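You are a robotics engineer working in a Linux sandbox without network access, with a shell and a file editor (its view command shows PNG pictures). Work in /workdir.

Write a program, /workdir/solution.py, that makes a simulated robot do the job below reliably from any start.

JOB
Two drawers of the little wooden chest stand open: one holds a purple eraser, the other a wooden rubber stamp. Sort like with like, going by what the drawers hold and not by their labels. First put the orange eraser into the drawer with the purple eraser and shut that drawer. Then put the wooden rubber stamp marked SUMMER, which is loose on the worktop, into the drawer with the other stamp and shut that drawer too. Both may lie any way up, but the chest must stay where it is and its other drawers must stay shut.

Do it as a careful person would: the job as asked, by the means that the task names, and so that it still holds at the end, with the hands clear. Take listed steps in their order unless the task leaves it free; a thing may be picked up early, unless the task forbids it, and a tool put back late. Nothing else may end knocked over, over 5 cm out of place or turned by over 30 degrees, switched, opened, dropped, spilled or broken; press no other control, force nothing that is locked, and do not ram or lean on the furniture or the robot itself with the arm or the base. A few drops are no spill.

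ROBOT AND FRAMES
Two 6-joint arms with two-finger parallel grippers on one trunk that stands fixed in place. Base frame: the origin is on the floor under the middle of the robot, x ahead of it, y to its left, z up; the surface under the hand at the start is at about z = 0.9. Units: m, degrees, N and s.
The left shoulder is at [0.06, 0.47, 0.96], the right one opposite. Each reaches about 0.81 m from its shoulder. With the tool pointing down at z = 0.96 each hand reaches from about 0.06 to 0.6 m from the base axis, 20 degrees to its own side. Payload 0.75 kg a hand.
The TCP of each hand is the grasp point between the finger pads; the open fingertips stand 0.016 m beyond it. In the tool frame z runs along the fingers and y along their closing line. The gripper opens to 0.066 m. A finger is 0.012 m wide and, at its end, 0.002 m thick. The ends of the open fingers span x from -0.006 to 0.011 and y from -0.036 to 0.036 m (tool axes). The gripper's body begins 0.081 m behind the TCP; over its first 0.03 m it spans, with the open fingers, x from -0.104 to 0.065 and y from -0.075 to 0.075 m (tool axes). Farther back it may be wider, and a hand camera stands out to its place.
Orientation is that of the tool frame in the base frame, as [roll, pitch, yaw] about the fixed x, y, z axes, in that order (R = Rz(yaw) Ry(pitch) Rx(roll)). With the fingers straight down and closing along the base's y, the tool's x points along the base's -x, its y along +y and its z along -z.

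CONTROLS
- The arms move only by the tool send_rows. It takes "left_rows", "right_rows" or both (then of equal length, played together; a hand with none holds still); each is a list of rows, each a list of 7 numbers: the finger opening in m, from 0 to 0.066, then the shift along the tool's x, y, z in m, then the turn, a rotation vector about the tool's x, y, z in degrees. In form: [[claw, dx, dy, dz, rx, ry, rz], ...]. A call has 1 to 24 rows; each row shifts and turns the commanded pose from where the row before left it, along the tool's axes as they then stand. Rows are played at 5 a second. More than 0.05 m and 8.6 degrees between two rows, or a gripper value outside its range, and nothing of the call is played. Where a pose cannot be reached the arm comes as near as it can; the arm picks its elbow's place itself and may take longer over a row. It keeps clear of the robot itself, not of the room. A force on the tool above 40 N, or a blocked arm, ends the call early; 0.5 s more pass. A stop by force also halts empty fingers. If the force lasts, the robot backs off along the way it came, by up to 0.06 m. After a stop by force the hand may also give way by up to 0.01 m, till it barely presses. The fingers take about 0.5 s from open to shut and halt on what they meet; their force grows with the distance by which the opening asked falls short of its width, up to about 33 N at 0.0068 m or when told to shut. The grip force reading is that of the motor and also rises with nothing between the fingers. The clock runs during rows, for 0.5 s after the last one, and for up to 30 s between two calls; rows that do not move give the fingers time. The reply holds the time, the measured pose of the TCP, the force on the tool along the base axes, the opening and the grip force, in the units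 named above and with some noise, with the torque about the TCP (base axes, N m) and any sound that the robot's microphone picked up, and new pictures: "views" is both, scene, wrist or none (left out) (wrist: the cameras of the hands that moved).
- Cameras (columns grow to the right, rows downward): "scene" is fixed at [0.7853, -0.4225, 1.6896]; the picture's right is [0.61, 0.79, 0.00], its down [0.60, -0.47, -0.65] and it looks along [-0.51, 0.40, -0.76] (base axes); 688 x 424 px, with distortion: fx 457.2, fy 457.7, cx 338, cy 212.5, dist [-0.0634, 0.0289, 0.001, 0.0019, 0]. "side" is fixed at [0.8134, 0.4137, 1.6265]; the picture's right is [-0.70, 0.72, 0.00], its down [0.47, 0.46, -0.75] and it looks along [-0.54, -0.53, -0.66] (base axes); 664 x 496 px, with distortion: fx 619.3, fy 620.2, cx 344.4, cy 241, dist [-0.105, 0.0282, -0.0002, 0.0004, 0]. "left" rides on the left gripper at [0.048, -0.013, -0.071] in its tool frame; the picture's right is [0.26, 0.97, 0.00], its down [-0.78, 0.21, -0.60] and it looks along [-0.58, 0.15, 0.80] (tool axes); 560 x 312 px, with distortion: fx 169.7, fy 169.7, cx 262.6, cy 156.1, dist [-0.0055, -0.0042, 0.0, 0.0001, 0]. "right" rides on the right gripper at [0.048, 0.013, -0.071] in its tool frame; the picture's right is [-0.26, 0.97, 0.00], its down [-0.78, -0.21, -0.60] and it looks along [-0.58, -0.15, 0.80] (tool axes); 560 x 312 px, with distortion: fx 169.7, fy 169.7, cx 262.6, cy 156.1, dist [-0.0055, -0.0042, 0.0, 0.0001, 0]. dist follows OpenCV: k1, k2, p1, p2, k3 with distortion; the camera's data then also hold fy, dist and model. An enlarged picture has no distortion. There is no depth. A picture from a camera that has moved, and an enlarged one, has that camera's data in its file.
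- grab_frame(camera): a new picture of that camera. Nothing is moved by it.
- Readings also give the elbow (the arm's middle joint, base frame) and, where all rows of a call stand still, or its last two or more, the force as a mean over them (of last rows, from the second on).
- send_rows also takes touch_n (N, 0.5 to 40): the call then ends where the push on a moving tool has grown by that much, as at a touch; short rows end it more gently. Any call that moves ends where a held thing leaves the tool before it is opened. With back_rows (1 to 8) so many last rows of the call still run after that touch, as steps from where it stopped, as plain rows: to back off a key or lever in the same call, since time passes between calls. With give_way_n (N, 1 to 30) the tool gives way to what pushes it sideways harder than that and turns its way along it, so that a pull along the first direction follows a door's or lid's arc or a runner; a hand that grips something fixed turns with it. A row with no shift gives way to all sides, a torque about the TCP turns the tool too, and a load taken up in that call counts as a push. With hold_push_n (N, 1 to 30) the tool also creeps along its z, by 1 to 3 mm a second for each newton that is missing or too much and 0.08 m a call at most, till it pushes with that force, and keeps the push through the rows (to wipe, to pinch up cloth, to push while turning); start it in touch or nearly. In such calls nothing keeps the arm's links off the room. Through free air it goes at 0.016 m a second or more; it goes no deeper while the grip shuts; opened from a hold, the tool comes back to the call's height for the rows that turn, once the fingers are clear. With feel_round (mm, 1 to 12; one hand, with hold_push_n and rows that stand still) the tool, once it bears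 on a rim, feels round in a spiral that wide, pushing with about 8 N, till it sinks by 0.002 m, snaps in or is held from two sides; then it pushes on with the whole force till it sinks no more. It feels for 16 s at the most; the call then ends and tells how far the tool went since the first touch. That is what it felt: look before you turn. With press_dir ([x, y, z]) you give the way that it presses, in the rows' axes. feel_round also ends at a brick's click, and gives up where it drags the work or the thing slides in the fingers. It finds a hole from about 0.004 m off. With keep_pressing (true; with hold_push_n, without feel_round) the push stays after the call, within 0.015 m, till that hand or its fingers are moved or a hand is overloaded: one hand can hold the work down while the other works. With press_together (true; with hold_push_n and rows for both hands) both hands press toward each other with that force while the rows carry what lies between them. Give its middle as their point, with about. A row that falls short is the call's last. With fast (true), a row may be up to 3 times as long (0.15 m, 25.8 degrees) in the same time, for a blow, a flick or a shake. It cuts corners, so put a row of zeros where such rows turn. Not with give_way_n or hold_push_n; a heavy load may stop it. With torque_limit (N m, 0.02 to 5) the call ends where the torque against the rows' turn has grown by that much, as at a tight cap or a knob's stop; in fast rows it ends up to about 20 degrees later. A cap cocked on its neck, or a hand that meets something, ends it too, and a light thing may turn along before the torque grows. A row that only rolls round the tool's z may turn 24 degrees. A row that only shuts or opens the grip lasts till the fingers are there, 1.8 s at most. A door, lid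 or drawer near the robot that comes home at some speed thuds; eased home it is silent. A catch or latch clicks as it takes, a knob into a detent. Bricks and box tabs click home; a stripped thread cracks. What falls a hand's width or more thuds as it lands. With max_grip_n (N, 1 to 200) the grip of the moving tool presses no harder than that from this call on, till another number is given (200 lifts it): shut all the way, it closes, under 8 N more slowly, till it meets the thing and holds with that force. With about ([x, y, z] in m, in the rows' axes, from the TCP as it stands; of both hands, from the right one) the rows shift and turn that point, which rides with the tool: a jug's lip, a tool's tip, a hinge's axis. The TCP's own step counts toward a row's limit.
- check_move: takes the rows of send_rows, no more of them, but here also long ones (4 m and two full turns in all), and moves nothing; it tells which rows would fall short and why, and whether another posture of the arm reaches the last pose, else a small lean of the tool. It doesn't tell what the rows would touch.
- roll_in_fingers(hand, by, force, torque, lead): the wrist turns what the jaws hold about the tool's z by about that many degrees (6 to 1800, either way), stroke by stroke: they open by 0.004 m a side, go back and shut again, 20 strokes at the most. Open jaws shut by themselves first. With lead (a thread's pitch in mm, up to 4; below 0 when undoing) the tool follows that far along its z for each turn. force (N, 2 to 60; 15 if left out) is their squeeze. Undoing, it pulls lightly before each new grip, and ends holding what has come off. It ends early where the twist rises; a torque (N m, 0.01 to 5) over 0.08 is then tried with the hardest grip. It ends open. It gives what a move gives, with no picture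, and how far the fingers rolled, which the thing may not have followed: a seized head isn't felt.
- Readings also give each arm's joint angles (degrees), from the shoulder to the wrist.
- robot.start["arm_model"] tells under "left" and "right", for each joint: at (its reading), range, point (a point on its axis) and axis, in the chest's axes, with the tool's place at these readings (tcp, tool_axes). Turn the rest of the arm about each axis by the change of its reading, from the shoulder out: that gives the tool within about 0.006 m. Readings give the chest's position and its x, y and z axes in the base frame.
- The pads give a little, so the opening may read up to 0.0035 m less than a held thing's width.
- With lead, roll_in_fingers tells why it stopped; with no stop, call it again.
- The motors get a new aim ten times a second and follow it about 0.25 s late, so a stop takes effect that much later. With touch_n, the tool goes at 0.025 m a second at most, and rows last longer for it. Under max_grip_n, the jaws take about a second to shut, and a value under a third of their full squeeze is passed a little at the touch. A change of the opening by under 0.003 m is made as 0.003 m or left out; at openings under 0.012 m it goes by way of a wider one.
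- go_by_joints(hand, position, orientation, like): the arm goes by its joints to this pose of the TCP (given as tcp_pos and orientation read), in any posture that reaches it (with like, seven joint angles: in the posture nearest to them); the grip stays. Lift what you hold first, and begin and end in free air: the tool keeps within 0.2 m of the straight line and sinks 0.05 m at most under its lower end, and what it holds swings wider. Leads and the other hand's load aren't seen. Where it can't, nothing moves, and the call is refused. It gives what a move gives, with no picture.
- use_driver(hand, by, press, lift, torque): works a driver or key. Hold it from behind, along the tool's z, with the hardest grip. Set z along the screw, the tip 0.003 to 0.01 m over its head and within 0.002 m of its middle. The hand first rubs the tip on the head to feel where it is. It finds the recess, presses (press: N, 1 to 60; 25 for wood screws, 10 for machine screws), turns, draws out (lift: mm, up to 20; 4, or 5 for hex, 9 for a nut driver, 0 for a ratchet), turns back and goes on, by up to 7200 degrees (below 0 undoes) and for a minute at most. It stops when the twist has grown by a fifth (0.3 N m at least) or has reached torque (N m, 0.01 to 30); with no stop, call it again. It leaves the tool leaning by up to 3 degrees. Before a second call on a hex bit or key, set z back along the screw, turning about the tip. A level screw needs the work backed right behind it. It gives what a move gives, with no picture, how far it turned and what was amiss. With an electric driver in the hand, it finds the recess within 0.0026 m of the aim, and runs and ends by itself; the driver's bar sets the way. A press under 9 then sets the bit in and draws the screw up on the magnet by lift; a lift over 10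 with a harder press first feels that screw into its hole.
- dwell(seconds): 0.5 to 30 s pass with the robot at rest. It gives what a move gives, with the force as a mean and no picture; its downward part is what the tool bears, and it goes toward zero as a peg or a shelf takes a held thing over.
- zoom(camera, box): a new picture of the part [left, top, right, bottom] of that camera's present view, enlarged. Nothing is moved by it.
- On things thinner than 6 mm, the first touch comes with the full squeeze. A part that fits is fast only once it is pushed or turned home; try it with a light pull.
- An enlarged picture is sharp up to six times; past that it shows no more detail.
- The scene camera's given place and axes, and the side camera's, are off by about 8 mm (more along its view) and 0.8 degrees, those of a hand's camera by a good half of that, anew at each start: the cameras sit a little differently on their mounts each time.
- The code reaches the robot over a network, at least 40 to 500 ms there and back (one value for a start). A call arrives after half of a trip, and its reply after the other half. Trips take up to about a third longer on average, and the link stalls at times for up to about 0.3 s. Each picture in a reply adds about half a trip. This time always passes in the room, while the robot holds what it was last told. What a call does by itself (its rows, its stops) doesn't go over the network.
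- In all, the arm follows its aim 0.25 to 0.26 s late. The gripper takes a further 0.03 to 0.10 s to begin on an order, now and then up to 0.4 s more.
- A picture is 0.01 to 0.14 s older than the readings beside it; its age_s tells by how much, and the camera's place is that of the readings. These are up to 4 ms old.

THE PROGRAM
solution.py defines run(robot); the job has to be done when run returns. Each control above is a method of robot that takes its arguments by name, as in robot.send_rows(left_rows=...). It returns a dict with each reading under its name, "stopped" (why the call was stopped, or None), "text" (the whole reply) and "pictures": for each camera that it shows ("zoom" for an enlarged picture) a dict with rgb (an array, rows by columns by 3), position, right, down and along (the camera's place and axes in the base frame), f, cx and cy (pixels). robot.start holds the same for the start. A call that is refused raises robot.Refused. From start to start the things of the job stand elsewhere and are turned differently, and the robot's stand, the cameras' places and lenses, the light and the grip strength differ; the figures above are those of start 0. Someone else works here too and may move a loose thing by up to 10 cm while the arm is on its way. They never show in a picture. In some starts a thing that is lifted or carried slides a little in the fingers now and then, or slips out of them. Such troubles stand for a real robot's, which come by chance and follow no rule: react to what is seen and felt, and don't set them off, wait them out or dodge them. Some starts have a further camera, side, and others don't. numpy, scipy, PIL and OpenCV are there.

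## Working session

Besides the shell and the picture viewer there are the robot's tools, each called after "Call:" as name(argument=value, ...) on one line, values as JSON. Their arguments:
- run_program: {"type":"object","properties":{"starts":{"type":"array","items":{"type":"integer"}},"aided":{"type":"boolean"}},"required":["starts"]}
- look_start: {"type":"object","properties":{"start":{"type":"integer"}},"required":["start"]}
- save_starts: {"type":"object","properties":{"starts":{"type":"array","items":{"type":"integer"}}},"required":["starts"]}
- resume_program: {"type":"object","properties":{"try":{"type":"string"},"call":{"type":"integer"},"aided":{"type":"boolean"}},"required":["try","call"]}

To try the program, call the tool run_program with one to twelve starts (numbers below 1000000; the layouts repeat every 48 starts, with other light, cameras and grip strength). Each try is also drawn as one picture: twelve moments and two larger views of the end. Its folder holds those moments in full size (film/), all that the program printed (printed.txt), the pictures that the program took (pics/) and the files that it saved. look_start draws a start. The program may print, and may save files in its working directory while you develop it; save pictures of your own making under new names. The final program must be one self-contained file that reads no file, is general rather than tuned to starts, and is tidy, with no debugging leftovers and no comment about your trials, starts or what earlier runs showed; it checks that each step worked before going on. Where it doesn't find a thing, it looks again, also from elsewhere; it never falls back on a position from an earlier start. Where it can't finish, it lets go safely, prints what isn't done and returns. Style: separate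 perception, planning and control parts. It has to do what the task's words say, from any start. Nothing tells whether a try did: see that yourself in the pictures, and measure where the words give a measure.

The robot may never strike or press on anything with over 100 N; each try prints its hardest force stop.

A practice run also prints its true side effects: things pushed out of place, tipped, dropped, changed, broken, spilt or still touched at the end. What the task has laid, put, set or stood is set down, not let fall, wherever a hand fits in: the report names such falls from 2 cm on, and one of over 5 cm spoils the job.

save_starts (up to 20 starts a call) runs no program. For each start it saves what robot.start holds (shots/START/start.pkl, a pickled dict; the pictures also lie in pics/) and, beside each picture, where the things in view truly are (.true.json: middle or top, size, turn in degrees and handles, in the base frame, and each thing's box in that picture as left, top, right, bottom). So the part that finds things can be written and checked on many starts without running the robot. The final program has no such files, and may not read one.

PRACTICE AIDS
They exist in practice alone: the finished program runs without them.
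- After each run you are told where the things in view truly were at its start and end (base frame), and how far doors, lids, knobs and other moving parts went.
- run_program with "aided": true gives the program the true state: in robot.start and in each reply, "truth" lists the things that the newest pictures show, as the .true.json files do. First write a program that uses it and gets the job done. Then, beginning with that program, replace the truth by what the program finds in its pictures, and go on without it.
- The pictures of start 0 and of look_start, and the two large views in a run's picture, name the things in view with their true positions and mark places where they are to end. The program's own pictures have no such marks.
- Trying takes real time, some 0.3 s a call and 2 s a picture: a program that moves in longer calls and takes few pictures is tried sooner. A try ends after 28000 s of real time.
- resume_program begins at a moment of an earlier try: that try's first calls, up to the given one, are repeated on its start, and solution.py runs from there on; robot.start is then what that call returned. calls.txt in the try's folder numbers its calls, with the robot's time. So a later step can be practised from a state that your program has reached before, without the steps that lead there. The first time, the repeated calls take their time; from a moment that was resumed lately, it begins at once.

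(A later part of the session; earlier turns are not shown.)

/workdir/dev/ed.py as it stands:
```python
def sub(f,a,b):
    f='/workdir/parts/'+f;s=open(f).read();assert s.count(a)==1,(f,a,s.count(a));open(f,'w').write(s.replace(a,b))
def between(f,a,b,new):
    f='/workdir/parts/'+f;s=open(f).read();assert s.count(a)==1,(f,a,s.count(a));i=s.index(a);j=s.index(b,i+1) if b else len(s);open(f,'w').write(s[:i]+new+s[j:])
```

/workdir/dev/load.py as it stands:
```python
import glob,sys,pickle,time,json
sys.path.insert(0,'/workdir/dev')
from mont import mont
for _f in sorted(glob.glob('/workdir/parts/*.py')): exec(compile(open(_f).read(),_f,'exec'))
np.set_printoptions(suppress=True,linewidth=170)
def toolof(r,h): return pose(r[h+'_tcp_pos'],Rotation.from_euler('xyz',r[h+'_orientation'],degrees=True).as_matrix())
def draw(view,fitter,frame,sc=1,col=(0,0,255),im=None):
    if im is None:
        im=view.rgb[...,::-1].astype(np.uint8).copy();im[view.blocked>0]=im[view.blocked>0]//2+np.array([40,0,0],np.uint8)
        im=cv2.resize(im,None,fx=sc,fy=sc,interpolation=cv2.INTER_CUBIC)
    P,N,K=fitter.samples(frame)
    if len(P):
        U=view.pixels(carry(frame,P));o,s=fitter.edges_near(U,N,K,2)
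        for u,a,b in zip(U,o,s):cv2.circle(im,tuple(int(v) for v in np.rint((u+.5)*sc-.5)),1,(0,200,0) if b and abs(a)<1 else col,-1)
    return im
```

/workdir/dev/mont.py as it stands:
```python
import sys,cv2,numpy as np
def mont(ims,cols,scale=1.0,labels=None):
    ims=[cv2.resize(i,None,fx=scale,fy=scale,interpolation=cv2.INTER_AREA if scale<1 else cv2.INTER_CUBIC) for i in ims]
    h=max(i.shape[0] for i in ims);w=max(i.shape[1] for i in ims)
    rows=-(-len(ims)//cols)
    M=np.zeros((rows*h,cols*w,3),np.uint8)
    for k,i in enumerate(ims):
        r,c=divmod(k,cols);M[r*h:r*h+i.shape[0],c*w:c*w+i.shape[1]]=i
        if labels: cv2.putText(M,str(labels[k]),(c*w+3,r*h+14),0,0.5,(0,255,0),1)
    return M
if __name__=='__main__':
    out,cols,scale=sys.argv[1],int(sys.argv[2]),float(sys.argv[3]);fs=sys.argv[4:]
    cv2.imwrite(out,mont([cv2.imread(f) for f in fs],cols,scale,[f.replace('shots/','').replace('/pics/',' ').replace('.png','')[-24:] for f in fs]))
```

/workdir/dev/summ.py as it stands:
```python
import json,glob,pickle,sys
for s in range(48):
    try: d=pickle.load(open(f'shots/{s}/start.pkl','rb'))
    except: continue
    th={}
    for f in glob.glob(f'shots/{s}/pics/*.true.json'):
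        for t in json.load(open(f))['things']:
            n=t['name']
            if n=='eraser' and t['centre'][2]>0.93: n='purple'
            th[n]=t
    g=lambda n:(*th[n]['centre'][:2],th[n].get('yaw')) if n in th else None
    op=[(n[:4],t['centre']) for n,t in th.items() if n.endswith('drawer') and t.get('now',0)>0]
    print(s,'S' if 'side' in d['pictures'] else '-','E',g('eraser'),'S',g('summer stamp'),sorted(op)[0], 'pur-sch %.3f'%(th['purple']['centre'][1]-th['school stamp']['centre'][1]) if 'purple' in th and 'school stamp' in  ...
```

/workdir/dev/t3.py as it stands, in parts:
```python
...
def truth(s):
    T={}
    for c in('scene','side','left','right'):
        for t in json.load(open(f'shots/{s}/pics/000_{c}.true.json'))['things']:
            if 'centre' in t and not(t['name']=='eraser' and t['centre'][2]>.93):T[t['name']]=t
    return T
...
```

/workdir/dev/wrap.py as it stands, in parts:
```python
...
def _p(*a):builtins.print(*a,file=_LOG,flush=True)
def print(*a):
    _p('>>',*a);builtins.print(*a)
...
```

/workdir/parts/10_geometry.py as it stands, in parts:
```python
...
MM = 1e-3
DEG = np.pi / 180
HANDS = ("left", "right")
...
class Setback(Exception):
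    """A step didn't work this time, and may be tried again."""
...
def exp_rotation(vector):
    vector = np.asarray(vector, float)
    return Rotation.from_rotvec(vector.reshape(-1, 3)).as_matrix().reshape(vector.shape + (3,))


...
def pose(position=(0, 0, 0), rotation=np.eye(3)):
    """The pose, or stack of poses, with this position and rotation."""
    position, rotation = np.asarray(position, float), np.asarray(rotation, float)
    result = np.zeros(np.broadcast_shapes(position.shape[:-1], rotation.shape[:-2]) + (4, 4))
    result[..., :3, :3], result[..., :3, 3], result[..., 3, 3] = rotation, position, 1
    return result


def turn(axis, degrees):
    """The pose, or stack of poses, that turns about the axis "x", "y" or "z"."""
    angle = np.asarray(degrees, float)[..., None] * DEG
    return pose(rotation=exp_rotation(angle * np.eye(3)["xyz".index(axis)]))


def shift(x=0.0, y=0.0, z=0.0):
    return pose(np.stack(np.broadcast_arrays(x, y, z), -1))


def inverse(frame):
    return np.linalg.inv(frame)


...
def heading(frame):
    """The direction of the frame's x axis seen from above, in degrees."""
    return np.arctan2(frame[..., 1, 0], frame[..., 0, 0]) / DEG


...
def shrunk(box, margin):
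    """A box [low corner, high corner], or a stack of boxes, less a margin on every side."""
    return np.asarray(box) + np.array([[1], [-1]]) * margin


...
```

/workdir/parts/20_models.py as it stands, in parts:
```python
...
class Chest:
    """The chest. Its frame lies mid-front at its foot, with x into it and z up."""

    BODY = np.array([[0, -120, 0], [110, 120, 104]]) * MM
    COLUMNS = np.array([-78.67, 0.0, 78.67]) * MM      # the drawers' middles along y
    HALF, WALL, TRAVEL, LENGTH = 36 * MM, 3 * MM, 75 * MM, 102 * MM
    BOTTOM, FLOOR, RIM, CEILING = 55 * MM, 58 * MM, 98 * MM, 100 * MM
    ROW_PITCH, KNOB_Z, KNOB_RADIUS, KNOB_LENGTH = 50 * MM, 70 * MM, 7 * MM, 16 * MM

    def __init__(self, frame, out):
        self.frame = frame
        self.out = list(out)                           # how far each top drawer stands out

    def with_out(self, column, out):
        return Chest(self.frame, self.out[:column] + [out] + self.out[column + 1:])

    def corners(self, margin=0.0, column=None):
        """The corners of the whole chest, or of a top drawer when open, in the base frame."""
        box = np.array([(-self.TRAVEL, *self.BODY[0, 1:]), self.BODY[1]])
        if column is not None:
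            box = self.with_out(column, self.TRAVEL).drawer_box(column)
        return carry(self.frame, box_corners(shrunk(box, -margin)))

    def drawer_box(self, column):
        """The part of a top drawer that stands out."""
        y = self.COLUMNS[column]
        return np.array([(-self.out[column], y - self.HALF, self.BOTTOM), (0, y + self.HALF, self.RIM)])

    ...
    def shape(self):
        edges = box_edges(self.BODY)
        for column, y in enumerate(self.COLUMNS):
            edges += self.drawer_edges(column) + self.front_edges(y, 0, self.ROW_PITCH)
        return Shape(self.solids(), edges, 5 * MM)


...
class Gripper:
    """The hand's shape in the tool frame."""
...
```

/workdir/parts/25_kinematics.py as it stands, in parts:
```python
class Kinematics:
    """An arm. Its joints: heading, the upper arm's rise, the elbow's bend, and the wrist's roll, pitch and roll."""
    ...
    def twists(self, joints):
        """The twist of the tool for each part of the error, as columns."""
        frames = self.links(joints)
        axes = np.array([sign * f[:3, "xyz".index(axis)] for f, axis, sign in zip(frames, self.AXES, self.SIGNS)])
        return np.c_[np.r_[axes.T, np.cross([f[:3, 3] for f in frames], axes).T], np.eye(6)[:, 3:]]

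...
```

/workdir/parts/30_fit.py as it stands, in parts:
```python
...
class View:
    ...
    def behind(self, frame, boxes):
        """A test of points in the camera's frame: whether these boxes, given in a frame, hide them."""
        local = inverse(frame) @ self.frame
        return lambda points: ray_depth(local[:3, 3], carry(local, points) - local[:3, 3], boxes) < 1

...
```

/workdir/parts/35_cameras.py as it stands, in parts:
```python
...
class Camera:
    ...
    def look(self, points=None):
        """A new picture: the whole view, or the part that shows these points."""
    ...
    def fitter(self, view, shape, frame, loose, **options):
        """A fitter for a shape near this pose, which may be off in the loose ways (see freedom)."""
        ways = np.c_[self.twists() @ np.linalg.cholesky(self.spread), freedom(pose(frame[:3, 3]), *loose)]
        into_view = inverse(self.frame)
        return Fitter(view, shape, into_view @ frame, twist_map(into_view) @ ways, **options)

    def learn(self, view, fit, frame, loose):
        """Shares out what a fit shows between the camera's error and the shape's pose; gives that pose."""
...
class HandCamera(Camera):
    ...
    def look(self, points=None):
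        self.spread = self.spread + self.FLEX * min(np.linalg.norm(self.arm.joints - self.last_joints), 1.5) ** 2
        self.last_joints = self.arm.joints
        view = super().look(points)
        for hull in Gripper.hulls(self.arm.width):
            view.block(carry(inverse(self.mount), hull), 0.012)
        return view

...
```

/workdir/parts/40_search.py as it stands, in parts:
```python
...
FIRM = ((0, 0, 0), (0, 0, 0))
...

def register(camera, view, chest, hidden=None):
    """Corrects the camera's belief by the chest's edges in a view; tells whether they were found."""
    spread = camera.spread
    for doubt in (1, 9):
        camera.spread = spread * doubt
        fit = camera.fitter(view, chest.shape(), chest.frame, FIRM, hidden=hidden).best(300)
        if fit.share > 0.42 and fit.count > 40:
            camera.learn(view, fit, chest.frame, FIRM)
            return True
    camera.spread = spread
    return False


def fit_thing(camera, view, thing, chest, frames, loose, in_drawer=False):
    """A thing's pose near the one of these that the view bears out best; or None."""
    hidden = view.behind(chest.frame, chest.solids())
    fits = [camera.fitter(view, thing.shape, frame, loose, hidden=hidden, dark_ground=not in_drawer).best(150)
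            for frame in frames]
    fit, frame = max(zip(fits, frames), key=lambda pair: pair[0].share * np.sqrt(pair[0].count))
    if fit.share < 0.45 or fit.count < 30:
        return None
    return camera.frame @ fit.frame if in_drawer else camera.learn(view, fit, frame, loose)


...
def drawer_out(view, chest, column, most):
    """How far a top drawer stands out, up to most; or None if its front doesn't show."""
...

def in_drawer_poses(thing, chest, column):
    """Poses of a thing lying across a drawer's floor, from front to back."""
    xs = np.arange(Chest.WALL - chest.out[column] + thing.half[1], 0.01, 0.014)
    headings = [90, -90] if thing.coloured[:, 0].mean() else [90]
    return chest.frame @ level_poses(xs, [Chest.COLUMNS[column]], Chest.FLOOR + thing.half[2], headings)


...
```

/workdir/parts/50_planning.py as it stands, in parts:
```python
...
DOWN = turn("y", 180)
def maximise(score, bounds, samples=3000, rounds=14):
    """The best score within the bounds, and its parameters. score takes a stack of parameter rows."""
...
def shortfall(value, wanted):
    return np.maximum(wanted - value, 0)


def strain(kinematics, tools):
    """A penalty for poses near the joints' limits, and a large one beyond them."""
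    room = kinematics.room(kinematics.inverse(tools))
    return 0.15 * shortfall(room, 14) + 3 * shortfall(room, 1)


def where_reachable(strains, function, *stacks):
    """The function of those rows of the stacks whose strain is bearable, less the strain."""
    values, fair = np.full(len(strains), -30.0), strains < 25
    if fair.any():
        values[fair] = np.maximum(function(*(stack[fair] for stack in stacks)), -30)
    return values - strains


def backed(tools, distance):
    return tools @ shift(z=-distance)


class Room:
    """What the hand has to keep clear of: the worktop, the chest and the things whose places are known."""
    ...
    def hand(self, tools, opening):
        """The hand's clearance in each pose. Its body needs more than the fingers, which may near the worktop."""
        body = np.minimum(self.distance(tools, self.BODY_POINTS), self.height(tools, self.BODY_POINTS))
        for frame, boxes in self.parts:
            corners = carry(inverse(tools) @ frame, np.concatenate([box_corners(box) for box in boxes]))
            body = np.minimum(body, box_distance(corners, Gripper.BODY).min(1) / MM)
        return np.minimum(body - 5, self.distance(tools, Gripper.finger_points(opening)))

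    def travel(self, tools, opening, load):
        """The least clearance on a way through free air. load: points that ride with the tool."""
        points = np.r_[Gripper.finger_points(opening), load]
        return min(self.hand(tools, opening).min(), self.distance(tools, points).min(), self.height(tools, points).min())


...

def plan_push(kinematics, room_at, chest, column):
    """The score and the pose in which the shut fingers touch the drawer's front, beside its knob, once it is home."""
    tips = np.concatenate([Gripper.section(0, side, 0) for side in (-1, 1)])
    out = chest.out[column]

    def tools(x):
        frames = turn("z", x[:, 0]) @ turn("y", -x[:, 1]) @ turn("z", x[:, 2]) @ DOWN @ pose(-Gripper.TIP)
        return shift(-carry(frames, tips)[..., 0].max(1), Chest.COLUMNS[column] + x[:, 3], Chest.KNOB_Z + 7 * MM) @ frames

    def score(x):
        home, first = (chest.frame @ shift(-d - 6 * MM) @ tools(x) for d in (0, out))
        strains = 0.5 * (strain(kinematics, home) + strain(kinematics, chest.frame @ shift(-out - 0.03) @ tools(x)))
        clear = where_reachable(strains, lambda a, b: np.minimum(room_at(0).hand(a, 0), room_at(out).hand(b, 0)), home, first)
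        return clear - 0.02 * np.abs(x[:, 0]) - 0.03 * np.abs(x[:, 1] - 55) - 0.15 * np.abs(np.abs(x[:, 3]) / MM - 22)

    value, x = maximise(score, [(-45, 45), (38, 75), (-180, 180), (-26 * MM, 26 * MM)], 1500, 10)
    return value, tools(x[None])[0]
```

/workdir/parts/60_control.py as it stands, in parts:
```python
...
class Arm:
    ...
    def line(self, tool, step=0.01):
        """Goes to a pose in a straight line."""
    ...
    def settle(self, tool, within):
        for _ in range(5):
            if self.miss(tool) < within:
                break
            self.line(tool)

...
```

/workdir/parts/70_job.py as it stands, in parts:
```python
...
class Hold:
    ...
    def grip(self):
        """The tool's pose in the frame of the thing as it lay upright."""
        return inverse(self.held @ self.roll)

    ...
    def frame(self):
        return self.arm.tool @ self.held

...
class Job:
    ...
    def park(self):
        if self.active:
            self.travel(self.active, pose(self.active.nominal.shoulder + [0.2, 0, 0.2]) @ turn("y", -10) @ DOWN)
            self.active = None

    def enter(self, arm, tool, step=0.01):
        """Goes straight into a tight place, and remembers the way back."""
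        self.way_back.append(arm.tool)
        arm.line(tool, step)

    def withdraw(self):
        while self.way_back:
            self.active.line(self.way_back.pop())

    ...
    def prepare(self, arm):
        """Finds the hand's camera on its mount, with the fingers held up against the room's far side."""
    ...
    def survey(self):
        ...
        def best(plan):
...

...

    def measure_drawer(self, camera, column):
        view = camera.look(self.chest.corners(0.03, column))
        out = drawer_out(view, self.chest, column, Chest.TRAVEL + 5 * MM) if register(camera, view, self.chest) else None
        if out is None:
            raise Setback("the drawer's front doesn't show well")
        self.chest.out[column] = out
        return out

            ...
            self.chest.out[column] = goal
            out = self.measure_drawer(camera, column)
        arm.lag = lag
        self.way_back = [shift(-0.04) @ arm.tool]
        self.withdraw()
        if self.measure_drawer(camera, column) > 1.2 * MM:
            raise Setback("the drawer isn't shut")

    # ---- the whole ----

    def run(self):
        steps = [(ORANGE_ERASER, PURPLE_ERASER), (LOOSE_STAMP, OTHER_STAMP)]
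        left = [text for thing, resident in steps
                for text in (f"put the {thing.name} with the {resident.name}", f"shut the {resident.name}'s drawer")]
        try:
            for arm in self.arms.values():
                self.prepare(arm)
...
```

```bash
cd /workdir && python - <<'E'
exec(open('dev/ed.py').read())
sub('20_models.py','''    ROW_PITCH, KNOB_Z, KNOB_RADIUS, KNOB_LENGTH = 50 * MM, 70 * MM, 7 * MM, 16 * MM
''','''    ROW_PITCH, KNOB_Z, KNOB_RADIUS, KNOB_LENGTH = 50 * MM, 70 * MM, 7 * MM, 17 * MM
''')
between('50_planning.py','def plan_push(',None,'''def plan_push(kinematics, chest, column, opening):
    """The score and the pose, in the chest's frame, in which the fingers hold a drawer's knob once it is home."""
    head = (4 * MM - Chest.KNOB_LENGTH, Chest.COLUMNS[column], Chest.KNOB_Z)
    outs = np.linspace(0, chest.out[column], 3)

    def tools(x):
        return pose(head) @ turn("x", x[:, 0]) @ turn("y", x[:, 1]) @ DOWN @ shift(z=4 * MM) @ pose(-Gripper.TIP)

    def clear(home):
        return np.min([Room(chest.with_out(column, out)).hand(chest.frame @ shift(-out) @ home, opening) for out in outs], 0)

    def score(x):
        home, first = chest.frame @ tools(x), backed(chest.frame @ shift(-outs[-1]) @ tools(x), 0.04)
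        bend = kinematics.inverse(home)[:, 2] / DEG
        strains = 0.5 * (strain(kinematics, home) + strain(kinematics, first)) + 0.06 * shortfall(bend, 65)
        return where_reachable(strains, lambda t: np.minimum(clear(t), 7), tools(x)) - 0.02 * np.abs(x[:, 1] + 45)

    value, x = maximise(score, [(-180, 180), (-170, -10)], 1000, 8)
    return value, tools(x[None])[0]


''')
between('40_search.py','def register(','def fit_thing','''def register(camera, view, chest, hidden=None, loose=FIRM):
    """Corrects the camera's belief, and a loose chest's place, by its edges in a view; tells whether they were found."""
    spread = camera.spread
    for doubt in (1, 9):
        camera.spread = spread * doubt
        fit = camera.fitter(view, chest.shape(), chest.frame, loose, hidden=hidden).best(300)
        if fit.share > 0.42 and fit.count > 40:
            chest.frame = camera.learn(view, fit, chest.frame, loose)
            return True
    camera.spread = spread
    return False


''')
sub('40_search.py','''def in_drawer_poses(''','''def find_pushed(camera, view, chest, column):
    """The chest after a push on a drawer, which may have moved either of them; or None."""
    most = chest.out[column] + 3 * MM
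    swept = shrunk(chest.with_out(column, most + Chest.KNOB_LENGTH).drawer_box(column), -3 * MM)
    pushed = chest.with_out(column, 0)
    if not register(camera, view, pushed, view.behind(chest.frame, [swept]), ((0, 0, 2), (4, 3, 0))):
        return None
    out = drawer_out(view, pushed, column, most)
    return None if out is None else pushed.with_out(column, out)


def in_drawer_poses(''')
between('70_job.py','    def measure_drawer','    # ---- the whole','''    def watch_drawer(self, camera, column):
        """Sees how far a drawer stands out and where the chest is; gives the former."""
        chest = find_pushed(camera, camera.look(self.chest.corners(0.02)), self.chest, column)
        if chest is None:
            raise Setback("the drawer doesn't show well")
        self.chest = chest
        return chest.out[column]

    def shut(self, attempt, column):
        """Takes a drawer by its knob and pushes it home, bearing down on it so that the chest doesn't slide."""
        opening = 2 * Chest.KNOB_RADIUS + 20 * MM
        plans = {arm: plan_push(arm.kinematics, self.chest, column, opening) for arm in self.arms.values()}
        arm = max(plans, key=lambda arm: plans[arm][0] + 0.5 * (arm is self.active))
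        camera = self.cameras[arm.hand]

        def tool(out):
            return self.chest.frame @ shift(-out) @ plans[arm][1]

        arm.opening = opening
        self.travel(arm, backed(tool(self.chest.out[column]), 0.04))
        register(camera, camera.look(self.chest.corners(0.02)), self.chest)
        out = self.watch_drawer(camera, column)
        self.enter(arm, tool(out))
        arm.settle(tool(out), 1.5 * MM)
        arm.grip(0)
        lag = arm.lag.copy()
        for goal in (0.07, 0.06, 0.04, 0.02, 0.008, 0):
            arm.line(shift(z=-0.008) @ tool(goal), 0.004)
            arm.lag = lag.copy()
            try:
                out = self.watch_drawer(camera, column)
            except Setback:
                self.chest.out[column] = goal
        arm.grip(opening)
        self.way_back = [backed(tool(0), 0.04)]
        self.withdraw()
        if self.watch_drawer(camera, column) > 1.2 * MM:
            raise Setback("the drawer isn't shut")

''')
E
cat > dev/x_push.py <<'E'

def _tr():
    c=_R.truth['trim chest'];d=[round(t['now']*1000,1) for n,t in sorted(((n,t) for n,t in _R.truth.items() if 'now' in t and t['centre'][2]>.94),key=lambda p:p[1]['centre'][1])]
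    return f"{d} chest {c['centre']} yaw {c['yaw']} tilt {c['tilt']}"
_ow=Job.watch_drawer
def _w(self,c,k):
    try:return _ow(self,c,k)
    finally:_p('X',_tr(),'| bel',self.chest.frame[:2,3]*1000,round(heading(self.chest.frame),1),self.chest.out[k]*1000)
Job.watch_drawer=_w
def _jrun(self):
    for arm in self.arms.values():self.prepare(arm)
    self.survey();self.places={}
    for column in (0,1):self.shut(0,column)
    self.park()
Job.run=_jrun
E
cat > dev/t4.py <<'E'
exec(open('/workdir/dev/load.py').read())
st=pickle.load(open('shots/0/start.pkl','rb'));K={h:Kinematics(st,h) for h in HANDS}
for x in(.545,.595):
  for y in(-.1,-.05,0,.05,.1,.15,.55):
    o=''
    for col,out in((0,[.075,.075,0]),(1,[0,.075,0])):
        c=Chest(shift(x,y,.9),out);P={h:plan_push(K[h],c,col,.034) for h in HANDS};h=max(P,key=lambda h:P[h][0]);T=P[h][1]
        o+=f' | {h[0]} {P[h][0]:.1f} z{T[:3,2].round(2)} x{T[:3,0].round(1)} q{(K[h].inverse(c.frame@T)/DEG).round()}'
    print(x,y,o)
E
python dev/t4.py
```

```text
0.545 -0.1  | r 6.6 z[ 0.67  0.21 -0.71] x[-0.7  0.2 -0.6] q[ 37.  64.  86. -30.  28.  64.] | r 6.7 z[ 0.84 -0.08 -0.53] x[-0.5 -0.1 -0.8] q[ 53.  48.  68. -64.  53.  82.]
0.545 -0.05  | r 6.7 z[ 0.71  0.23 -0.67] x[-0.7  0.2 -0.7] q[ 42.  59.  80. -39.  29.  78.] | r 6.7 z[ 0.85  0.16 -0.51] x[-0.5  0.3 -0.8] q[ 53.  48.  69. -67.  39. 106.]
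0.545 0  | r 6.7 z[ 0.71  0.27 -0.65] x[-0.7  0.3 -0.7] q[ 46.  54.  72. -39.  31.  82.] | l 6.7 z[ 0.84 -0.33 -0.42] x[-0.5 -0.5 -0.7] q[ -54.   44.   66.   77.   30. -133.]
0.545 0.05  | r 6.7 z[ 0.85  0.3  -0.44] x[-0.5  0.5 -0.7] q[ 52.  48.  72. -79.  29. 132.] | l 6.7 z[ 0.84 -0.12 -0.52] x[-0.5 -0.2 -0.8] q[ -53.   47.   66.   64.   42. -100.]
0.545 0.1  | r 6.7 z[ 0.84  0.37 -0.39] x[-0.5  0.6 -0.6] q[ 54.  42.  64. -82.  28. 142.] | l 6.7 z[ 0.84 -0.23 -0.49] x[-0.5 -0.4 -0.8] q[ -47.   56.   84.   79.   29. -124.]
0.545 0.15  | l 6.0 z[ 0.95  0.24 -0.2 ] x[-0.3  0.7 -0.6] q[-59.  34.  58.  86.  70. -59.] | l 6.7 z[ 0.85 -0.15 -0.51] x[-0.5 -0.2 -0.8] q[ -44.   61.   90.   78.   30. -114.]
0.545 0.55  | l 6.7 z[ 0.85  0.35 -0.4 ] x[-0.5  0.6 -0.6] q[-14.  75. 116. 108.  35. -83.] | l 6.7 z[ 0.85 -0.33 -0.42] x[-0.5 -0.5 -0.7] q[ 27.  71. 110. -94.  43.  78.]
0.595 -0.1  | r 6.7 z[ 0.69  0.21 -0.7 ] x[-0.7  0.2 -0.7] q[ 33.  57.  75. -24.  29.  56.] | r 6.7 z[ 0.85  0.16 -0.51] x[-0.5  0.3 -0.8] q[ 44.  49.  70. -66.  31. 101.]
0.595 -0.05  | r 6.7 z[ 0.71  0.24 -0.66] x[-0.7  0.2 -0.7] q[ 38.  52.  70. -29.  29.  66.] | r 6.7 z[ 0.86  0.26 -0.44] x[-0.5  0.4 -0.7] q[ 47.  44.  65. -73.  28. 119.]
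0.595 0  | r 6.7 z[ 0.77  0.25 -0.58] x[-0.6  0.3 -0.7] q[ 43.  47.  65. -46.  29.  87.] | l 6.2 z[ 0.88 -0.32 -0.36] x[-0.5 -0.6 -0.7] q[ -50.   38.   58.   82.   28. -138.]
0.595 0.05  | r 6.6 z[ 0.89  0.29 -0.36] x[-0.5  0.6 -0.7] q[ 48.  42.  64. -87.  28. 141.] | l 6.7 z[ 0.86 -0.26 -0.44] x[-0.5 -0.4 -0.7] q[ -47.   44.   65.   73.   28. -119.]
0.595 0.1  | r 5.9 z[ 0.87  0.35 -0.35] x[-0.5  0.6 -0.6] q[ 51.  35.  52. -79.  28. 137.] | l 6.7 z[ 0.85 -0.12 -0.52] x[-0.5 -0.2 -0.8] q[-45.  48.  68.  64.  35. -96.]
0.595 0.15  | l 5.3 z[ 0.95  0.24 -0.2 ] x[-0.3  0.7 -0.6] q[-55.  28.  46.  85.  67. -52.] | l 6.7 z[ 0.84 -0.13 -0.52] x[-0.5 -0.2 -0.8] q[ -40.   54.   79.   70.   28. -102.]
0.595 0.55  | l 6.7 z[ 0.85  0.35 -0.4 ] x[-0.5  0.6 -0.6] q[-12.  68. 106. 106.  33. -78.] | l 6.7 z[ 0.85 -0.46 -0.27] x[-0.5 -0.7 -0.4] q[  28.   59.   99. -100.   55.   64.]
```

```bash
cd /workdir && cat parts/*.py dev/wrap.py dev/x_push.py > solution.py; python -m py_compile solution.py; python dev/summ.py | awk '{print $1,$2,$(NF-5),$(NF-4),$(NF-3)}' | tr -d "[,')" | awk '{printf "%s%s(%s,%s) ",$1,$2,$3,$4}'
```

```text
0S((gems,0.518) 1S((gems,0.518) 2S((gems,0.518) 3S((gems,0.568) 4S(0.164,-55.0) 5S((gems,0.518) 6S((gems,0.518) 7S((gems,0.518) 8S((gems,0.518) 9S((gems,0.518) 10S((gems,0.518) 11S((gems,0.518) 12S((gems,0.518) 13S((gems,0.518) 14S((gems,0.518) 15S((gems,0.518) 16S((gems,0.518) 17S((gems,0.568) 18S((gems,0.518) 19S((gems,0.518) 20S((gems,0.518) 21S((gems,0.518) 22S((gems,0.518) 23S((gems,0.518) 24S((gems,0.518) 25S((gems,0.518) 26S((gems,0.518) 27S(0.287,108.0) 28S((gems,0.568) 29S((gems,0.518) 30S((gems,0.518) 31S((gems,0.518) 32S((gems,0.518) 33S((gems,0.518) 34S((gems,0.518) 35S((gems,0.568) 36S((gems,0.568) 37S((gems,0.518) 38S((gems,0.518) 39S((gems,0.518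) 40S((gems,0.518) 41S((gems,0.518) 42S((gems,0.518) 43S((gems,0.568) 44S((gems,0.518) 45S((gems,0.518) 46S((gems,0.518) 47S((gems,0.518) 
```

Call:
run_program(starts=[0,15,17], aided=true)

```text
start 0: the program crashed; ended at 68 s after 40 calls; force stops 0; side effects: none; picture: runs/014_start0/film.png
truly, at the start (base frame, m): eraser middle [0.448, -0.297, 0.906], turned -9.0 degrees; inside of the tags drawer top [0.521, -0.029, 0.958], turned -90.0 degrees; tags drawer middle [0.518, -0.029, 0.97], slid to 0.075 (shut 0.0, open 0.075); summer stamp middle [0.321, 0.223, 0.913], turned 38.0 degrees; inside of the gems drawer top [0.521, 0.05, 0.958], turned -90.0 degrees; gems drawer middle [0.518, 0.05, 0.97], slid to 0.075 (shut 0.0, open 0.075); school stamp middle [0.54, 0.05, 0.971], turned -90.0 degrees; eraser middle [0.54, -0.028, 0.964], turned -90.0 degrees; buttons drawer middle [0.593, 0.129, 0.97], slid to 0.0 (shut 0.0, open 0.075); trim chest middle [0.6, 0.05, 0.952], turned -90.0 degrees; studs drawer middle [0.593, 0.129, 0.92], slid to 0.0 (shut 0.0, open 0.075); foam square middle [0.558, 0.306, 0.901], turned -90.0 degrees
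truly, at the end (base frame, m): eraser middle [0.448, -0.297, 0.906], turned -9.0 degrees; inside of the tags drawer top [0.596, -0.028, 0.958], turned -89.0 degrees; tags drawer middle [0.594, -0.028, 0.97], slid to 0.0031 (shut 0.0, open 0.075); summer stamp middle [0.321, 0.223, 0.913], turned 38.0 degrees; inside of the gems drawer top [0.523, 0.049, 0.958], turned -89.0 degrees; gems drawer middle [0.521, 0.049, 0.97], slid to 0.075 (shut 0.0, open 0.075); school stamp middle [0.542, 0.05, 0.971], turned -89.0 degrees; scraps drawer middle [0.597, -0.028, 0.92], slid to 0.0 (shut 0.0, open 0.075); eraser middle [0.615, -0.028, 0.964], turned -89.0 degrees; trim chest middle [0.602, 0.05, 0.952], turned -89.0 degrees; spares drawer middle [0.596, 0.05, 0.92], slid to 0.0 (shut 0.0, open 0.075); buttons drawer middle [0.594, 0.129, 0.97], slid to 0.0 (shut 0.0, open 0.075); studs drawer middle [0.594, 0.129, 0.92], slid to 0.0 (shut 0.0, open 0.075); brown ink pad middle [0.792, -0.208, 0.91], turned -103.0 degrees; lid of the brown ink pad middle [0.792, -0.208, 0.906], turned -103.0 degrees; ink blending tool middle [0.799, -0.21, 0.956], turned -104.0 degrees
truly, parts that move: tags drawer slides from 0 (shut) to 75 (open) mm: 75 at the start, 3.1 to 75 on the way, 3.1 at the end; gems drawer slides from 0 (shut) to 75 (open) mm: 75 at the start, 75 to 75 on the way, 75 at the end; buttons drawer slides from 0 (shut) to 75 (open) mm: 0 at the start, 0 to 0 on the way, 0 at the end; studs drawer slides from 0 (shut) to 75 (open) mm: 0 at the start, 0 to 0 on the way, 0 at the end; top middle drawer unit drawer slides from 0 (shut) to 475 (open) mm: 0 at the start, 0 to 0 on the way, 0 at the end; spares drawer slides from 0 (shut) to 75 (open) mm: 0 at the start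, 0 to 0 on the way, 0 at the end; second middle drawer unit drawer slides from 0 (shut) to 475 (open) mm: 0 at the start, 0 to 0 on the way, 0 at the end; scraps drawer slides from 0 (shut) to 75 (open) mm: 0 at the start, 0 to 0 on the way, 0 at the end
cpu 12 calls 40
Traceback (most recent call last):
  File "solution.py", line 1887, in run
    try:_run(_R)
        ~~~~^^^^
  File "solution.py", line 1784, in run
    Job(robot).run()
    ~~~~~~~~~~~~~~^^
  File "solution.py", line 1903, in _jrun
    for column in (0,1):self.shut(0,column)
                        ~~~~~~~~~^^^^^^^^^^
  File "solution.py", line 1864, in f
    r=g(self,*a,**k)
  File "solution.py", line 1754, in shut
    raise Setback("the drawer isn't shut")
<run_path>.Setback: the drawer isn't shut

start 15: the program crashed; ended at 63 s after 36 calls; force stops 0; side effects: none; picture: runs/014_start15/film.png
truly, at the start (base frame, m): eraser middle [0.473, 0.286, 0.906], turned -39.0 degrees; inside of the tags drawer top [0.521, 0.471, 0.958], turned -90.0 degrees; tags drawer middle [0.518, 0.471, 0.97], slid to 0.075 (shut 0.0, open 0.075); summer stamp middle [0.364, 0.708, 0.913], turned 74.0 degrees; inside of the gems drawer top [0.521, 0.55, 0.958], turned -90.0 degrees; gems drawer middle [0.518, 0.55, 0.97], slid to 0.075 (shut 0.0, open 0.075); eraser middle [0.54, 0.472, 0.964], turned -90.0 degrees; school stamp middle [0.54, 0.55, 0.971], turned -90.0 degrees; scraps drawer middle [0.593, 0.471, 0.92], slid to 0.0 (shut 0.0, open 0.075); trim chest middle [0.6, 0.55, 0.952], turned -90.0 degrees
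truly, at the end (base frame, m): eraser middle [0.473, 0.286, 0.906], turned -39.0 degrees; tags drawer middle [0.597, 0.473, 0.97], slid to 0.0 (shut 0.0, open 0.075); summer stamp middle [0.364, 0.708, 0.913], turned 74.0 degrees; inside of the gems drawer top [0.524, 0.551, 0.958], turned -90.0 degrees; gems drawer middle [0.522, 0.551, 0.97], slid to 0.075 (shut 0.0, open 0.075); school stamp middle [0.544, 0.552, 0.971], turned -90.0 degrees; scraps drawer middle [0.597, 0.473, 0.92], slid to 0.0 (shut 0.0, open 0.075); eraser middle [0.619, 0.474, 0.964], turned -90.0 degrees; trim chest middle [0.603, 0.552, 0.952], turned -90.0 degrees; spares drawer middle [0.597, 0.552, 0.92], slid to 0.0 (shut 0.0, open 0.075); buttons drawer middle [0.596, 0.63, 0.97], slid to 0.0 (shut 0.0, open 0.075); studs drawer middle [0.596, 0.63, 0.92], slid to 0.0 (shut 0.0, open 0.075); brown ink pad middle [0.792, 0.292, 0.91], turned -103.0 degrees; ink blending tool middle [0.799, 0.29, 0.956], turned -104.0 degrees; lid of the brown ink pad middle [0.792, 0.292, 0.906], turned -103.0 degrees; foam square middle [0.57, 0.794, 0.901], turned -90.0 degrees
truly, parts that move: tags drawer slides from 0 (shut) to 75 (open) mm: 75 at the start, 0 to 75 on the way, 0 at the end; gems drawer slides from 0 (shut) to 75 (open) mm: 75 at the start, 75 to 75 on the way, 75 at the end; scraps drawer slides from 0 (shut) to 75 (open) mm: 0 at the start, 0 to 0 on the way, 0 at the end; buttons drawer slides from 0 (shut) to 75 (open) mm: 0 at the start, 0 to 0 on the way, 0 at the end; studs drawer slides from 0 (shut) to 75 (open) mm: 0 at the start, 0 to 0 on the way, 0 at the end; spares drawer slides from 0 (shut) to 75 (open) mm: 0 at the start, 0 to 0 on the way, 0 at the end
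cpu 12 calls 36
Traceback (most recent call last):
  File "solution.py", line 1887, in run
    try:_run(_R)
        ~~~~^^^^
  File "solution.py", line 1784, in run
    Job(robot).run()
    ~~~~~~~~~~~~~~^^
  File "solution.py", line 1903, in _jrun
    for column in (0,1):self.shut(0,column)
                        ~~~~~~~~~^^^^^^^^^^
  File "solution.py", line 1864, in f
    r=g(self,*a,**k)
  File "solution.py", line 1754, in shut
    raise Setback("the drawer isn't shut")
<run_path>.Setback: the drawer isn't shut

start 17: the program crashed; ended at 98 s after 58 calls; force stops 0; side effects: none; picture: runs/014_start17/film.png
truly, at the start (base frame, m): eraser middle [0.401, -0.194, 0.906], turned -113.0 degrees; inside of the tags drawer top [0.571, -0.129, 0.958], turned -90.0 degrees; tags drawer middle [0.568, -0.129, 0.97], slid to 0.075 (shut 0.0, open 0.075); summer stamp middle [0.5, 0.124, 0.913], turned -43.0 degrees; inside of the gems drawer top [0.571, -0.05, 0.958], turned -90.0 degrees; gems drawer middle [0.568, -0.05, 0.97], slid to 0.075 (shut 0.0, open 0.075); eraser middle [0.59, -0.128, 0.964], turned -90.0 degrees; school stamp middle [0.59, -0.05, 0.971], turned -90.0 degrees; foam square middle [0.583, 0.306, 0.901], turned -90.0 degrees; foam square middle [0.583, 0.293, 0.901], turned -90.0 degrees; foam square middle [0.595, 0.306, 0.901], turned -90.0 degrees; foam square middle [0.583, 0.281, 0.901], turned -90.0 degrees; foam square middle [0.595, 0.293, 0.901], turned -90.0 degrees; foam square middle [0.583, 0.268, 0.901], turned -90.0 degrees; foam square middle [0.608, 0.306, 0.901], turned -90.0 degrees; foam square middle [0.595, 0.281, 0.901], turned -90.0 degrees
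truly, at the end (base frame, m): eraser middle [0.401, -0.194, 0.906], turned -113.0 degrees; inside of the tags drawer top [0.672, -0.118, 0.958], turned -92.0 degrees; tags drawer middle [0.67, -0.118, 0.97], slid to 0.0 (shut 0.0, open 0.075); summer stamp middle [0.5, 0.124, 0.913], turned -43.0 degrees; inside of the gems drawer top [0.669, -0.039, 0.958], turned -92.0 degrees; gems drawer middle [0.666, -0.039, 0.97], slid to 0.0062 (shut 0.0, open 0.075); school stamp middle [0.688, -0.04, 0.971], turned -92.0 degrees; trim chest middle [0.679, -0.04, 0.952], turned -92.0 degrees; spares drawer middle [0.673, -0.039, 0.92], slid to 0.0 (shut 0.0, open 0.075); scraps drawer middle [0.67, -0.118, 0.92], slid to 0.0 (shut 0.0, open 0.075); buttons drawer middle [0.676, 0.039, 0.97], slid to 0.0 (shut 0.0, open 0.075); eraser middle [0.69, -0.118, 0.964], turned -92.0 degrees; studs drawer middle [0.676, 0.039, 0.92], slid to 0.0 (shut 0.0, open 0.075); top middle drawer unit drawer middle [0.527, 0.0, 0.779], slid to 0.0 (shut 0.0, open 0.475); foam square middle [0.62, 0.194, 0.901], turned -90.0 degrees; foam square middle [0.632, 0.194, 0.901], turned -90.0 degrees
truly, parts that move: tags drawer slides from 0 (shut) to 75 (open) mm: 75 at the start, -0 to 75 on the way, 0 at the end; gems drawer slides from 0 (shut) to 75 (open) mm: 75 at the start, 6.2 to 75 on the way, 6.2 at the end; buttons drawer slides from 0 (shut) to 75 (open) mm: 0 at the start, 0 to 0 on the way, 0 at the end; studs drawer slides from 0 (shut) to 75 (open) mm: 0 at the start, 0 to 0 on the way, 0 at the end; top middle drawer unit drawer slides from 0 (shut) to 475 (open) mm: 0 at the start, 0 to 0 on the way, 0 at the end; scraps drawer slides from 0 (shut) to 75 (open) mm: 0 at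 the start, 0 to 0 on the way, 0 at the end; spares drawer slides from 0 (shut) to 75 (open) mm: 0 at the start, 0 to 0 on the way, 0 at the end
cpu 17 calls 58
Traceback (most recent call last):
  File "solution.py", line 1887, in run
    try:_run(_R)
        ~~~~^^^^
  File "solution.py", line 1784, in run
    Job(robot).run()
    ~~~~~~~~~~~~~~^^
  File "solution.py", line 1903, in _jrun
    for column in (0,1):self.shut(0,column)
                        ~~~~~~~~~^^^^^^^^^^
  File "solution.py", line 1864, in f
    r=g(self,*a,**k)
  File "solution.py", line 1754, in shut
    raise Setback("the drawer isn't shut")
<run_path>.Setback: the drawer isn't shut
```

```bash
cd /workdir && for d in runs/014_*; do echo $d; grep -E '^X|line|STOP|TEXT|>>' $d/log.txt | sed 's/^ *//' | paste -sd' ' | sed 's/ X/\nX/g' | cut -c1-230; done
```

```text
runs/014_start0
X [75.0, 75.0, 0.0] chest [0.6, 0.05, 0.952] yaw -90.0 tilt 0 | bel [542.8  49.5] -0.1 74.0 [19] line e[-2.6 -0.4 -6.5] F[-10. -13.   1.] w33.8 b86 [20] line e[-1.3  0.5 -3.9] F[-5. -8. -4.] w33.8 b85 [21] line e[ 0.4 -0.2 -2.5] F
X [72.2, 75.0, 0.0] chest [0.6, 0.049, 0.952] yaw -89.0 tilt 0 | bel [542.7  49.3] 0.5 72.00000000000001 [28] line e[-3.4  1.7  6.7] F[-14. -13.   7.] w13.0 b85
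X [64.3, 75.0, 0.0] chest [0.6, 0.049, 0.952] yaw -89.0 tilt 0 | bel [543.2  49.5] 0.5 64.0 [30] line e[-3.2  1.5  6.3] F[-13. -10.   9.] w13.0 b81
X [43.9, 75.0, 0.0] chest [0.601, 0.05, 0.952] yaw -89.0 tilt 0 | bel [543.5  49.5] 0.8 44.5 [32] line e[-3.2  2.3  6. ] F[-14. -12.   7.] w13.0 b78
X [24.5, 75.0, 0.0] chest [0.602, 0.05, 0.952] yaw -89.0 tilt 0 | bel [544.4  50.2] 0.7 24.0 [34] line e[-0.8  1.6  6.2] F[-15. -13.   6.] w13.0 b75
X [10.1, 75.0, 0.0] chest [0.602, 0.05, 0.952] yaw -89.0 tilt 0 | bel [545.   50.5] 0.8 10.0 [36] line e[-2.7  1.4  5.8] F[-16. -12.   7.] w13.0 b73
X [3.3, 75.0, 0.0] chest [0.602, 0.05, 0.952] yaw -89.0 tilt 0 | bel [545.2  50.6] 0.8 3.5 [39] line e[-1.5  2.2 -8.5] F[14. 14. -4.] w33.8 b81
X [3.1, 75.0, 0.0] chest [0.602, 0.05, 0.952] yaw -89.0 tilt 0 | bel [544.4  50.3] 1.1 3.5 File "solution.py", line 1887, in run File "solution.py", line 1784, in run File "solution.py", line 1903, in _jrun File "solution.py", lin
runs/014_start15
X [75.0, 75.0, 0.0] chest [0.6, 0.55, 0.952] yaw -90.0 tilt 0 | bel [550.8 545.8] 0.2 75.5 [17] line e[-1.7 -0.3 -3.9] F[-12.   2.   3.] w34.0 b130 [18] line e[-0.8 -1.1 -3. ] F[-2. -1. -8.] w34.0 b130 [19] line e[-0.1 -0.5 -2.6] 
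X [70.6, 75.0, 0.0] chest [0.601, 0.551, 0.952] yaw -90.0 tilt 0 | bel [552.4 546.1] -0.3 69.5 [24] line e[ 2.  -0.9  7.7] F[-15.  -1.   8.] w12.9 b127
X [60.0, 75.0, 0.0] chest [0.602, 0.551, 0.952] yaw -90.0 tilt 0 | bel [553.1 546. ] -0.0 59.50000000000001 [26] line e[ 1.5 -0.6  7.4] F[-15.   0.  10.] w12.9 b123
X [40.0, 75.0, 0.0] chest [0.603, 0.551, 0.952] yaw -90.0 tilt 0 | bel [553.6 546. ] 0.0 39.5 [28] line e[ 0.9 -0.1  7.6] F[-15.  -1.   8.] w12.9 b119
X [20.3, 75.0, 0.0] chest [0.603, 0.552, 0.952] yaw -90.0 tilt 0 | bel [553.6 545.9] 0.3 20.5 [30] line e[ 0.2 -0.4  7.5] F[-15.   2.   8.] w12.9 b116
X [8.8, 75.0, 0.0] chest [0.603, 0.552, 0.952] yaw -90.0 tilt 0 | bel [553.8 545.7] 0.4 9.5 TEXT 32 ['heard: thud'] [32] line e[0.8 0.3 7.4] F[-14.   2.  10.] w12.9 b114
X [0.1, 75.0, 0.0] chest [0.603, 0.552, 0.952] yaw -90.0 tilt 0 | bel [553.8 545.8] 0.4 9.000000000000002 [35] line e[ 0.8 -1.5 -3.3] F[15. -2. -4.] w33.9 b119
X [0.0, 75.0, 0.0] chest [0.603, 0.552, 0.952] yaw -90.0 tilt 0 | bel [553.9 546.1] 0.6 10.0 File "solution.py", line 1887, in run File "solution.py", line 1784, in run File "solution.py", line 1903, in _jrun File "solution.py", l
runs/014_start17
X [75.0, 75.0, 0.0] chest [0.65, -0.05, 0.952] yaw -90.0 tilt 0 | bel [597.6 -58.1] 0.3 74.5 [17] line e[-1.6 -1.9 -5.6] F[-10.  -9.   1.] w34.1 b86 [18] line e[-1.2 -0.4 -3.6] F[-3. -5. -7.] w34.1 b85 [19] line e[-0.  -1.4 -2.5] 
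X [70.7, 75.0, 0.0] chest [0.651, -0.049, 0.952] yaw -90.0 tilt 0 | bel [597.6 -58.8] 0.3 71.00000000000001 [24] line e[-1.3  2.5  6.4] F[-13. -10.   5.] w12.9 b83
X [62.3, 75.0, 0.0] chest [0.651, -0.049, 0.952] yaw -90.0 tilt 0 | bel [598.2 -58.5] 0.2 62.5 [26] line e[-2.5  2.   6. ] F[-14.  -7.   6.] w12.9 b79
X [43.4, 75.0, 0.0] chest [0.651, -0.049, 0.952] yaw -90.0 tilt 0 | bel [598.7 -58.6] 0.2 44.0 [28] line e[-0.7  1.6  6.2] F[-15. -11.   3.] w12.9 b74
X [21.2, 75.0, 0.0] chest [0.651, -0.049, 0.952] yaw -90.0 tilt 0 | bel [599.3 -58.6] -0.1 22.5 [30] line e[-1.5  1.6  6.5] F[-14. -10.   5.] w12.9 b71
X [9.1, 75.0, 0.0] chest [0.652, -0.049, 0.952] yaw -90.0 tilt 0 | bel [598.7 -58.2] 0.2 9.5 TEXT 32 ['heard: thud'] [32] line e[0.4 0.4 6.1] F[-13.  -8.   7.] w12.9 b69
X [-0.0, 75.0, 0.0] chest [0.652, -0.049, 0.952] yaw -90.0 tilt 0 | bel [599.1 -58.3] 0.1 4.500000000000001 [35] line e[ 0.   1.  -9.3] F[14. 11. -2.] w33.9 b74
X [0.0, 75.0, 0.0] chest [0.652, -0.049, 0.952] yaw -90.0 tilt 0 | bel [599.5 -58.6] -0.1 0.0
X [0.0, 75.0, 0.0] chest [0.652, -0.049, 0.952] yaw -90.0 tilt 0 | bel [599.4 -59.1] 0.4 76.5 [40] line e[ 0.2 -0.4 -4.5] F[-11. -12.   1.] w33.9 b80 [41] line e[ 0.7 -0.4 -2.9] F[-0. -1. -7.] w33.9 b80 [42] line e[ 1.1  0.3 -0.5]
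X [0.0, 72.0, 0.0] chest [0.653, -0.048, 0.952] yaw -90.0 tilt 0 | bel [601.1 -58.5] 0.3 71.50000000000001 [46] line e[-0.8  1.8  8. ] F[-14. -12.   6.] w13.0 b77
X [0.0, 60.7, 0.0] chest [0.654, -0.048, 0.952] yaw -90.0 tilt 0 | bel [602.  -58.1] 0.2 62.5 [48] line e[-3.   4.1  8.5] F[-13. -11.   6.] w13.0 b73
X [0.0, 47.0, 0.0] chest [0.659, -0.046, 0.952] yaw -91.0 tilt 0 | bel [606.2 -56.3] -0.6 47.0 [50] line e[-3.8  4.7  8. ] F[-15. -11.   7.] w13.0 b67
X [0.0, 30.2, 0.0] chest [0.666, -0.044, 0.952] yaw -91.0 tilt 0 | bel [612.4 -53.7] -1.3 33.0 [52] line e[-2.1  4.   8.6] F[-14. -14.   7.] w13.0 b61
X [0.0, 16.9, 0.0] chest [0.674, -0.042, 0.952] yaw -92.0 tilt 0 | bel [618.8 -51.2] -2.0 20.0 [54] line e[-0.9  3.1  8. ] F[-15. -15.   6.] w13.0 b56
X [0.0, 6.3, 0.0] chest [0.68, -0.04, 0.952] yaw -92.0 tilt 0 | bel [623.9 -49.1] -2.6 7.5 [57] line e[ 0.3 -0.3 -4.5] F[14. 14. -3.] w34.1 b63
X [0.0, 6.2, 0.0] chest [0.679, -0.04, 0.952] yaw -92.0 tilt 0 | bel [624.2 -49.4] -2.3 7.0 File "solution.py", line 1887, in run File "solution.py", line 1784, in run File "solution.py", line 1903, in _jrun File "solution.py", li
```

```bash
cd /workdir && cat > dev/stiff.py <<'E'
exec(open('/workdir/dev/load.py').read())
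def series(run):
    st,log=pickle.load(open(f'runs/{run}/rec.pkl','rb'));K={h:Kinematics(st,h) for h in HANDS};cmd={};out=[]
    for i,(n,k,r) in enumerate(log):
        if n=='go_by_joints':cmd[k['hand']]=pose(k['position'],Rotation.from_euler('xyz',k['orientation'],degrees=True).as_matrix())
        if n=='send_rows':
            for h in HANDS:
                if h+'_rows' in k and h in cmd:
                    for row in k[h+'_rows']:cmd[h]=cmd[h]@pose(row[1:4],exp_rotation(np.array(row[4:])*DEG))
                    T=toolof(r,h);q=K[h].inverse(T);F=np.array(r[h+'_force']);M=np.array(r[h+'_torque'])+np.cross(T[:3,3],F)
                    out.append((i+1,h,q,K[h].inverse(cmd[h]),K[h].twists(q)[:,:6].T@np.r_[M,F]))
    return out
if __name__=='__main__':
  for run in sys.argv[1:]:
    S=series(run)
    for h in HANDS:
        s=[x for x in S if x[1]==h and x[2][2]>50*DEG]
        if len(s)<8:continue
        q=np.array([x[2] for x in s]);e=(q-np.array([x[3] for x in s]))/DEG;t=np.array([x[4] for x in s]);o=f'{run} {h[0]} n{len(s)} '
        for j in range(6):
            A=np.c_[e[:,j],np.ones(len(e))];c=np.linalg.lstsq(A,t[:,j],rcond=None)[0];o+=f'| k{c[0]:.2f} b{c[1]:.2f} r{(A@c-t[:,j]).std():.2f} [{t[:,j].min():.1f},{t[:,j].max():.1f}]'
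        print(o)
E
python dev/stiff.py 014_start0 014_start15 014_start17 013_start2 010_start0
```

```text
014_start0 r n19 | k0.91 b0.20 r0.91 [-1.6,2.3]| k2.36 b2.58 r1.16 [-3.0,5.3]| k4.36 b-1.74 r1.96 [-4.6,4.1]| k0.48 b0.13 r0.42 [-0.6,0.9]| k1.73 b0.19 r1.38 [-2.2,1.9]| k-0.02 b0.02 r0.07 [-0.1,0.1]
014_start15 l n17 | k-1.24 b-0.26 r0.68 [-1.2,1.1]| k2.69 b1.97 r0.85 [-3.4,4.7]| k6.78 b-3.14 r0.94 [-4.0,3.4]| k0.23 b-0.24 r0.43 [-0.9,0.8]| k3.11 b-0.83 r0.97 [-2.1,1.7]| k-0.02 b-0.00 r0.05 [-0.1,0.1]
014_start17 r n29 | k-0.03 b0.13 r0.83 [-1.6,2.0]| k2.24 b2.86 r1.31 [-4.3,5.0]| k5.60 b-1.75 r1.35 [-3.8,3.9]| k0.01 b0.09 r0.32 [-0.8,0.7]| k0.29 b0.47 r1.48 [-2.7,2.1]| k-0.04 b0.01 r0.06 [-0.1,0.1]
013_start2 l n26 | k-1.57 b-0.25 r1.76 [-3.4,2.7]| k0.96 b0.36 r0.84 [-4.2,1.5]| k4.88 b-0.89 r2.21 [-4.1,4.7]| k0.05 b-0.46 r0.60 [-1.3,0.6]| k0.98 b0.63 r2.96 [-4.4,3.7]| k-0.05 b-0.01 r0.04 [-0.1,0.1]
013_start2 r n27 | k-0.29 b-0.05 r1.18 [-2.2,2.6]| k1.39 b0.82 r0.82 [-3.9,1.7]| k6.81 b-1.15 r1.17 [-3.8,4.2]| k0.76 b0.33 r0.44 [-0.7,1.1]| k3.08 b0.19 r2.00 [-3.5,3.1]| k0.09 b0.01 r0.05 [-0.1,0.1]
010_start0 l n17 | k0.32 b0.00 r0.82 [-1.1,2.6]| k1.94 b1.64 r1.33 [-1.8,2.9]| k2.97 b-1.24 r1.94 [-4.1,3.9]| k0.27 b-0.27 r0.22 [-0.7,0.1]| k0.16 b-0.57 r1.50 [-2.6,3.5]| k0.02 b0.03 r0.06 [-0.1,0.1]
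010_start0 r n39 | k2.16 b-0.27 r0.83 [-4.2,1.1]| k3.16 b3.30 r2.11 [-3.7,13.2]| k5.28 b-3.07 r2.25 [-13.6,5.7]| k0.90 b0.27 r0.43 [-0.7,2.0]| k1.59 b-0.74 r1.83 [-2.9,3.5]| k0.24 b-0.02 r0.12 [-0.9,0.2]
```

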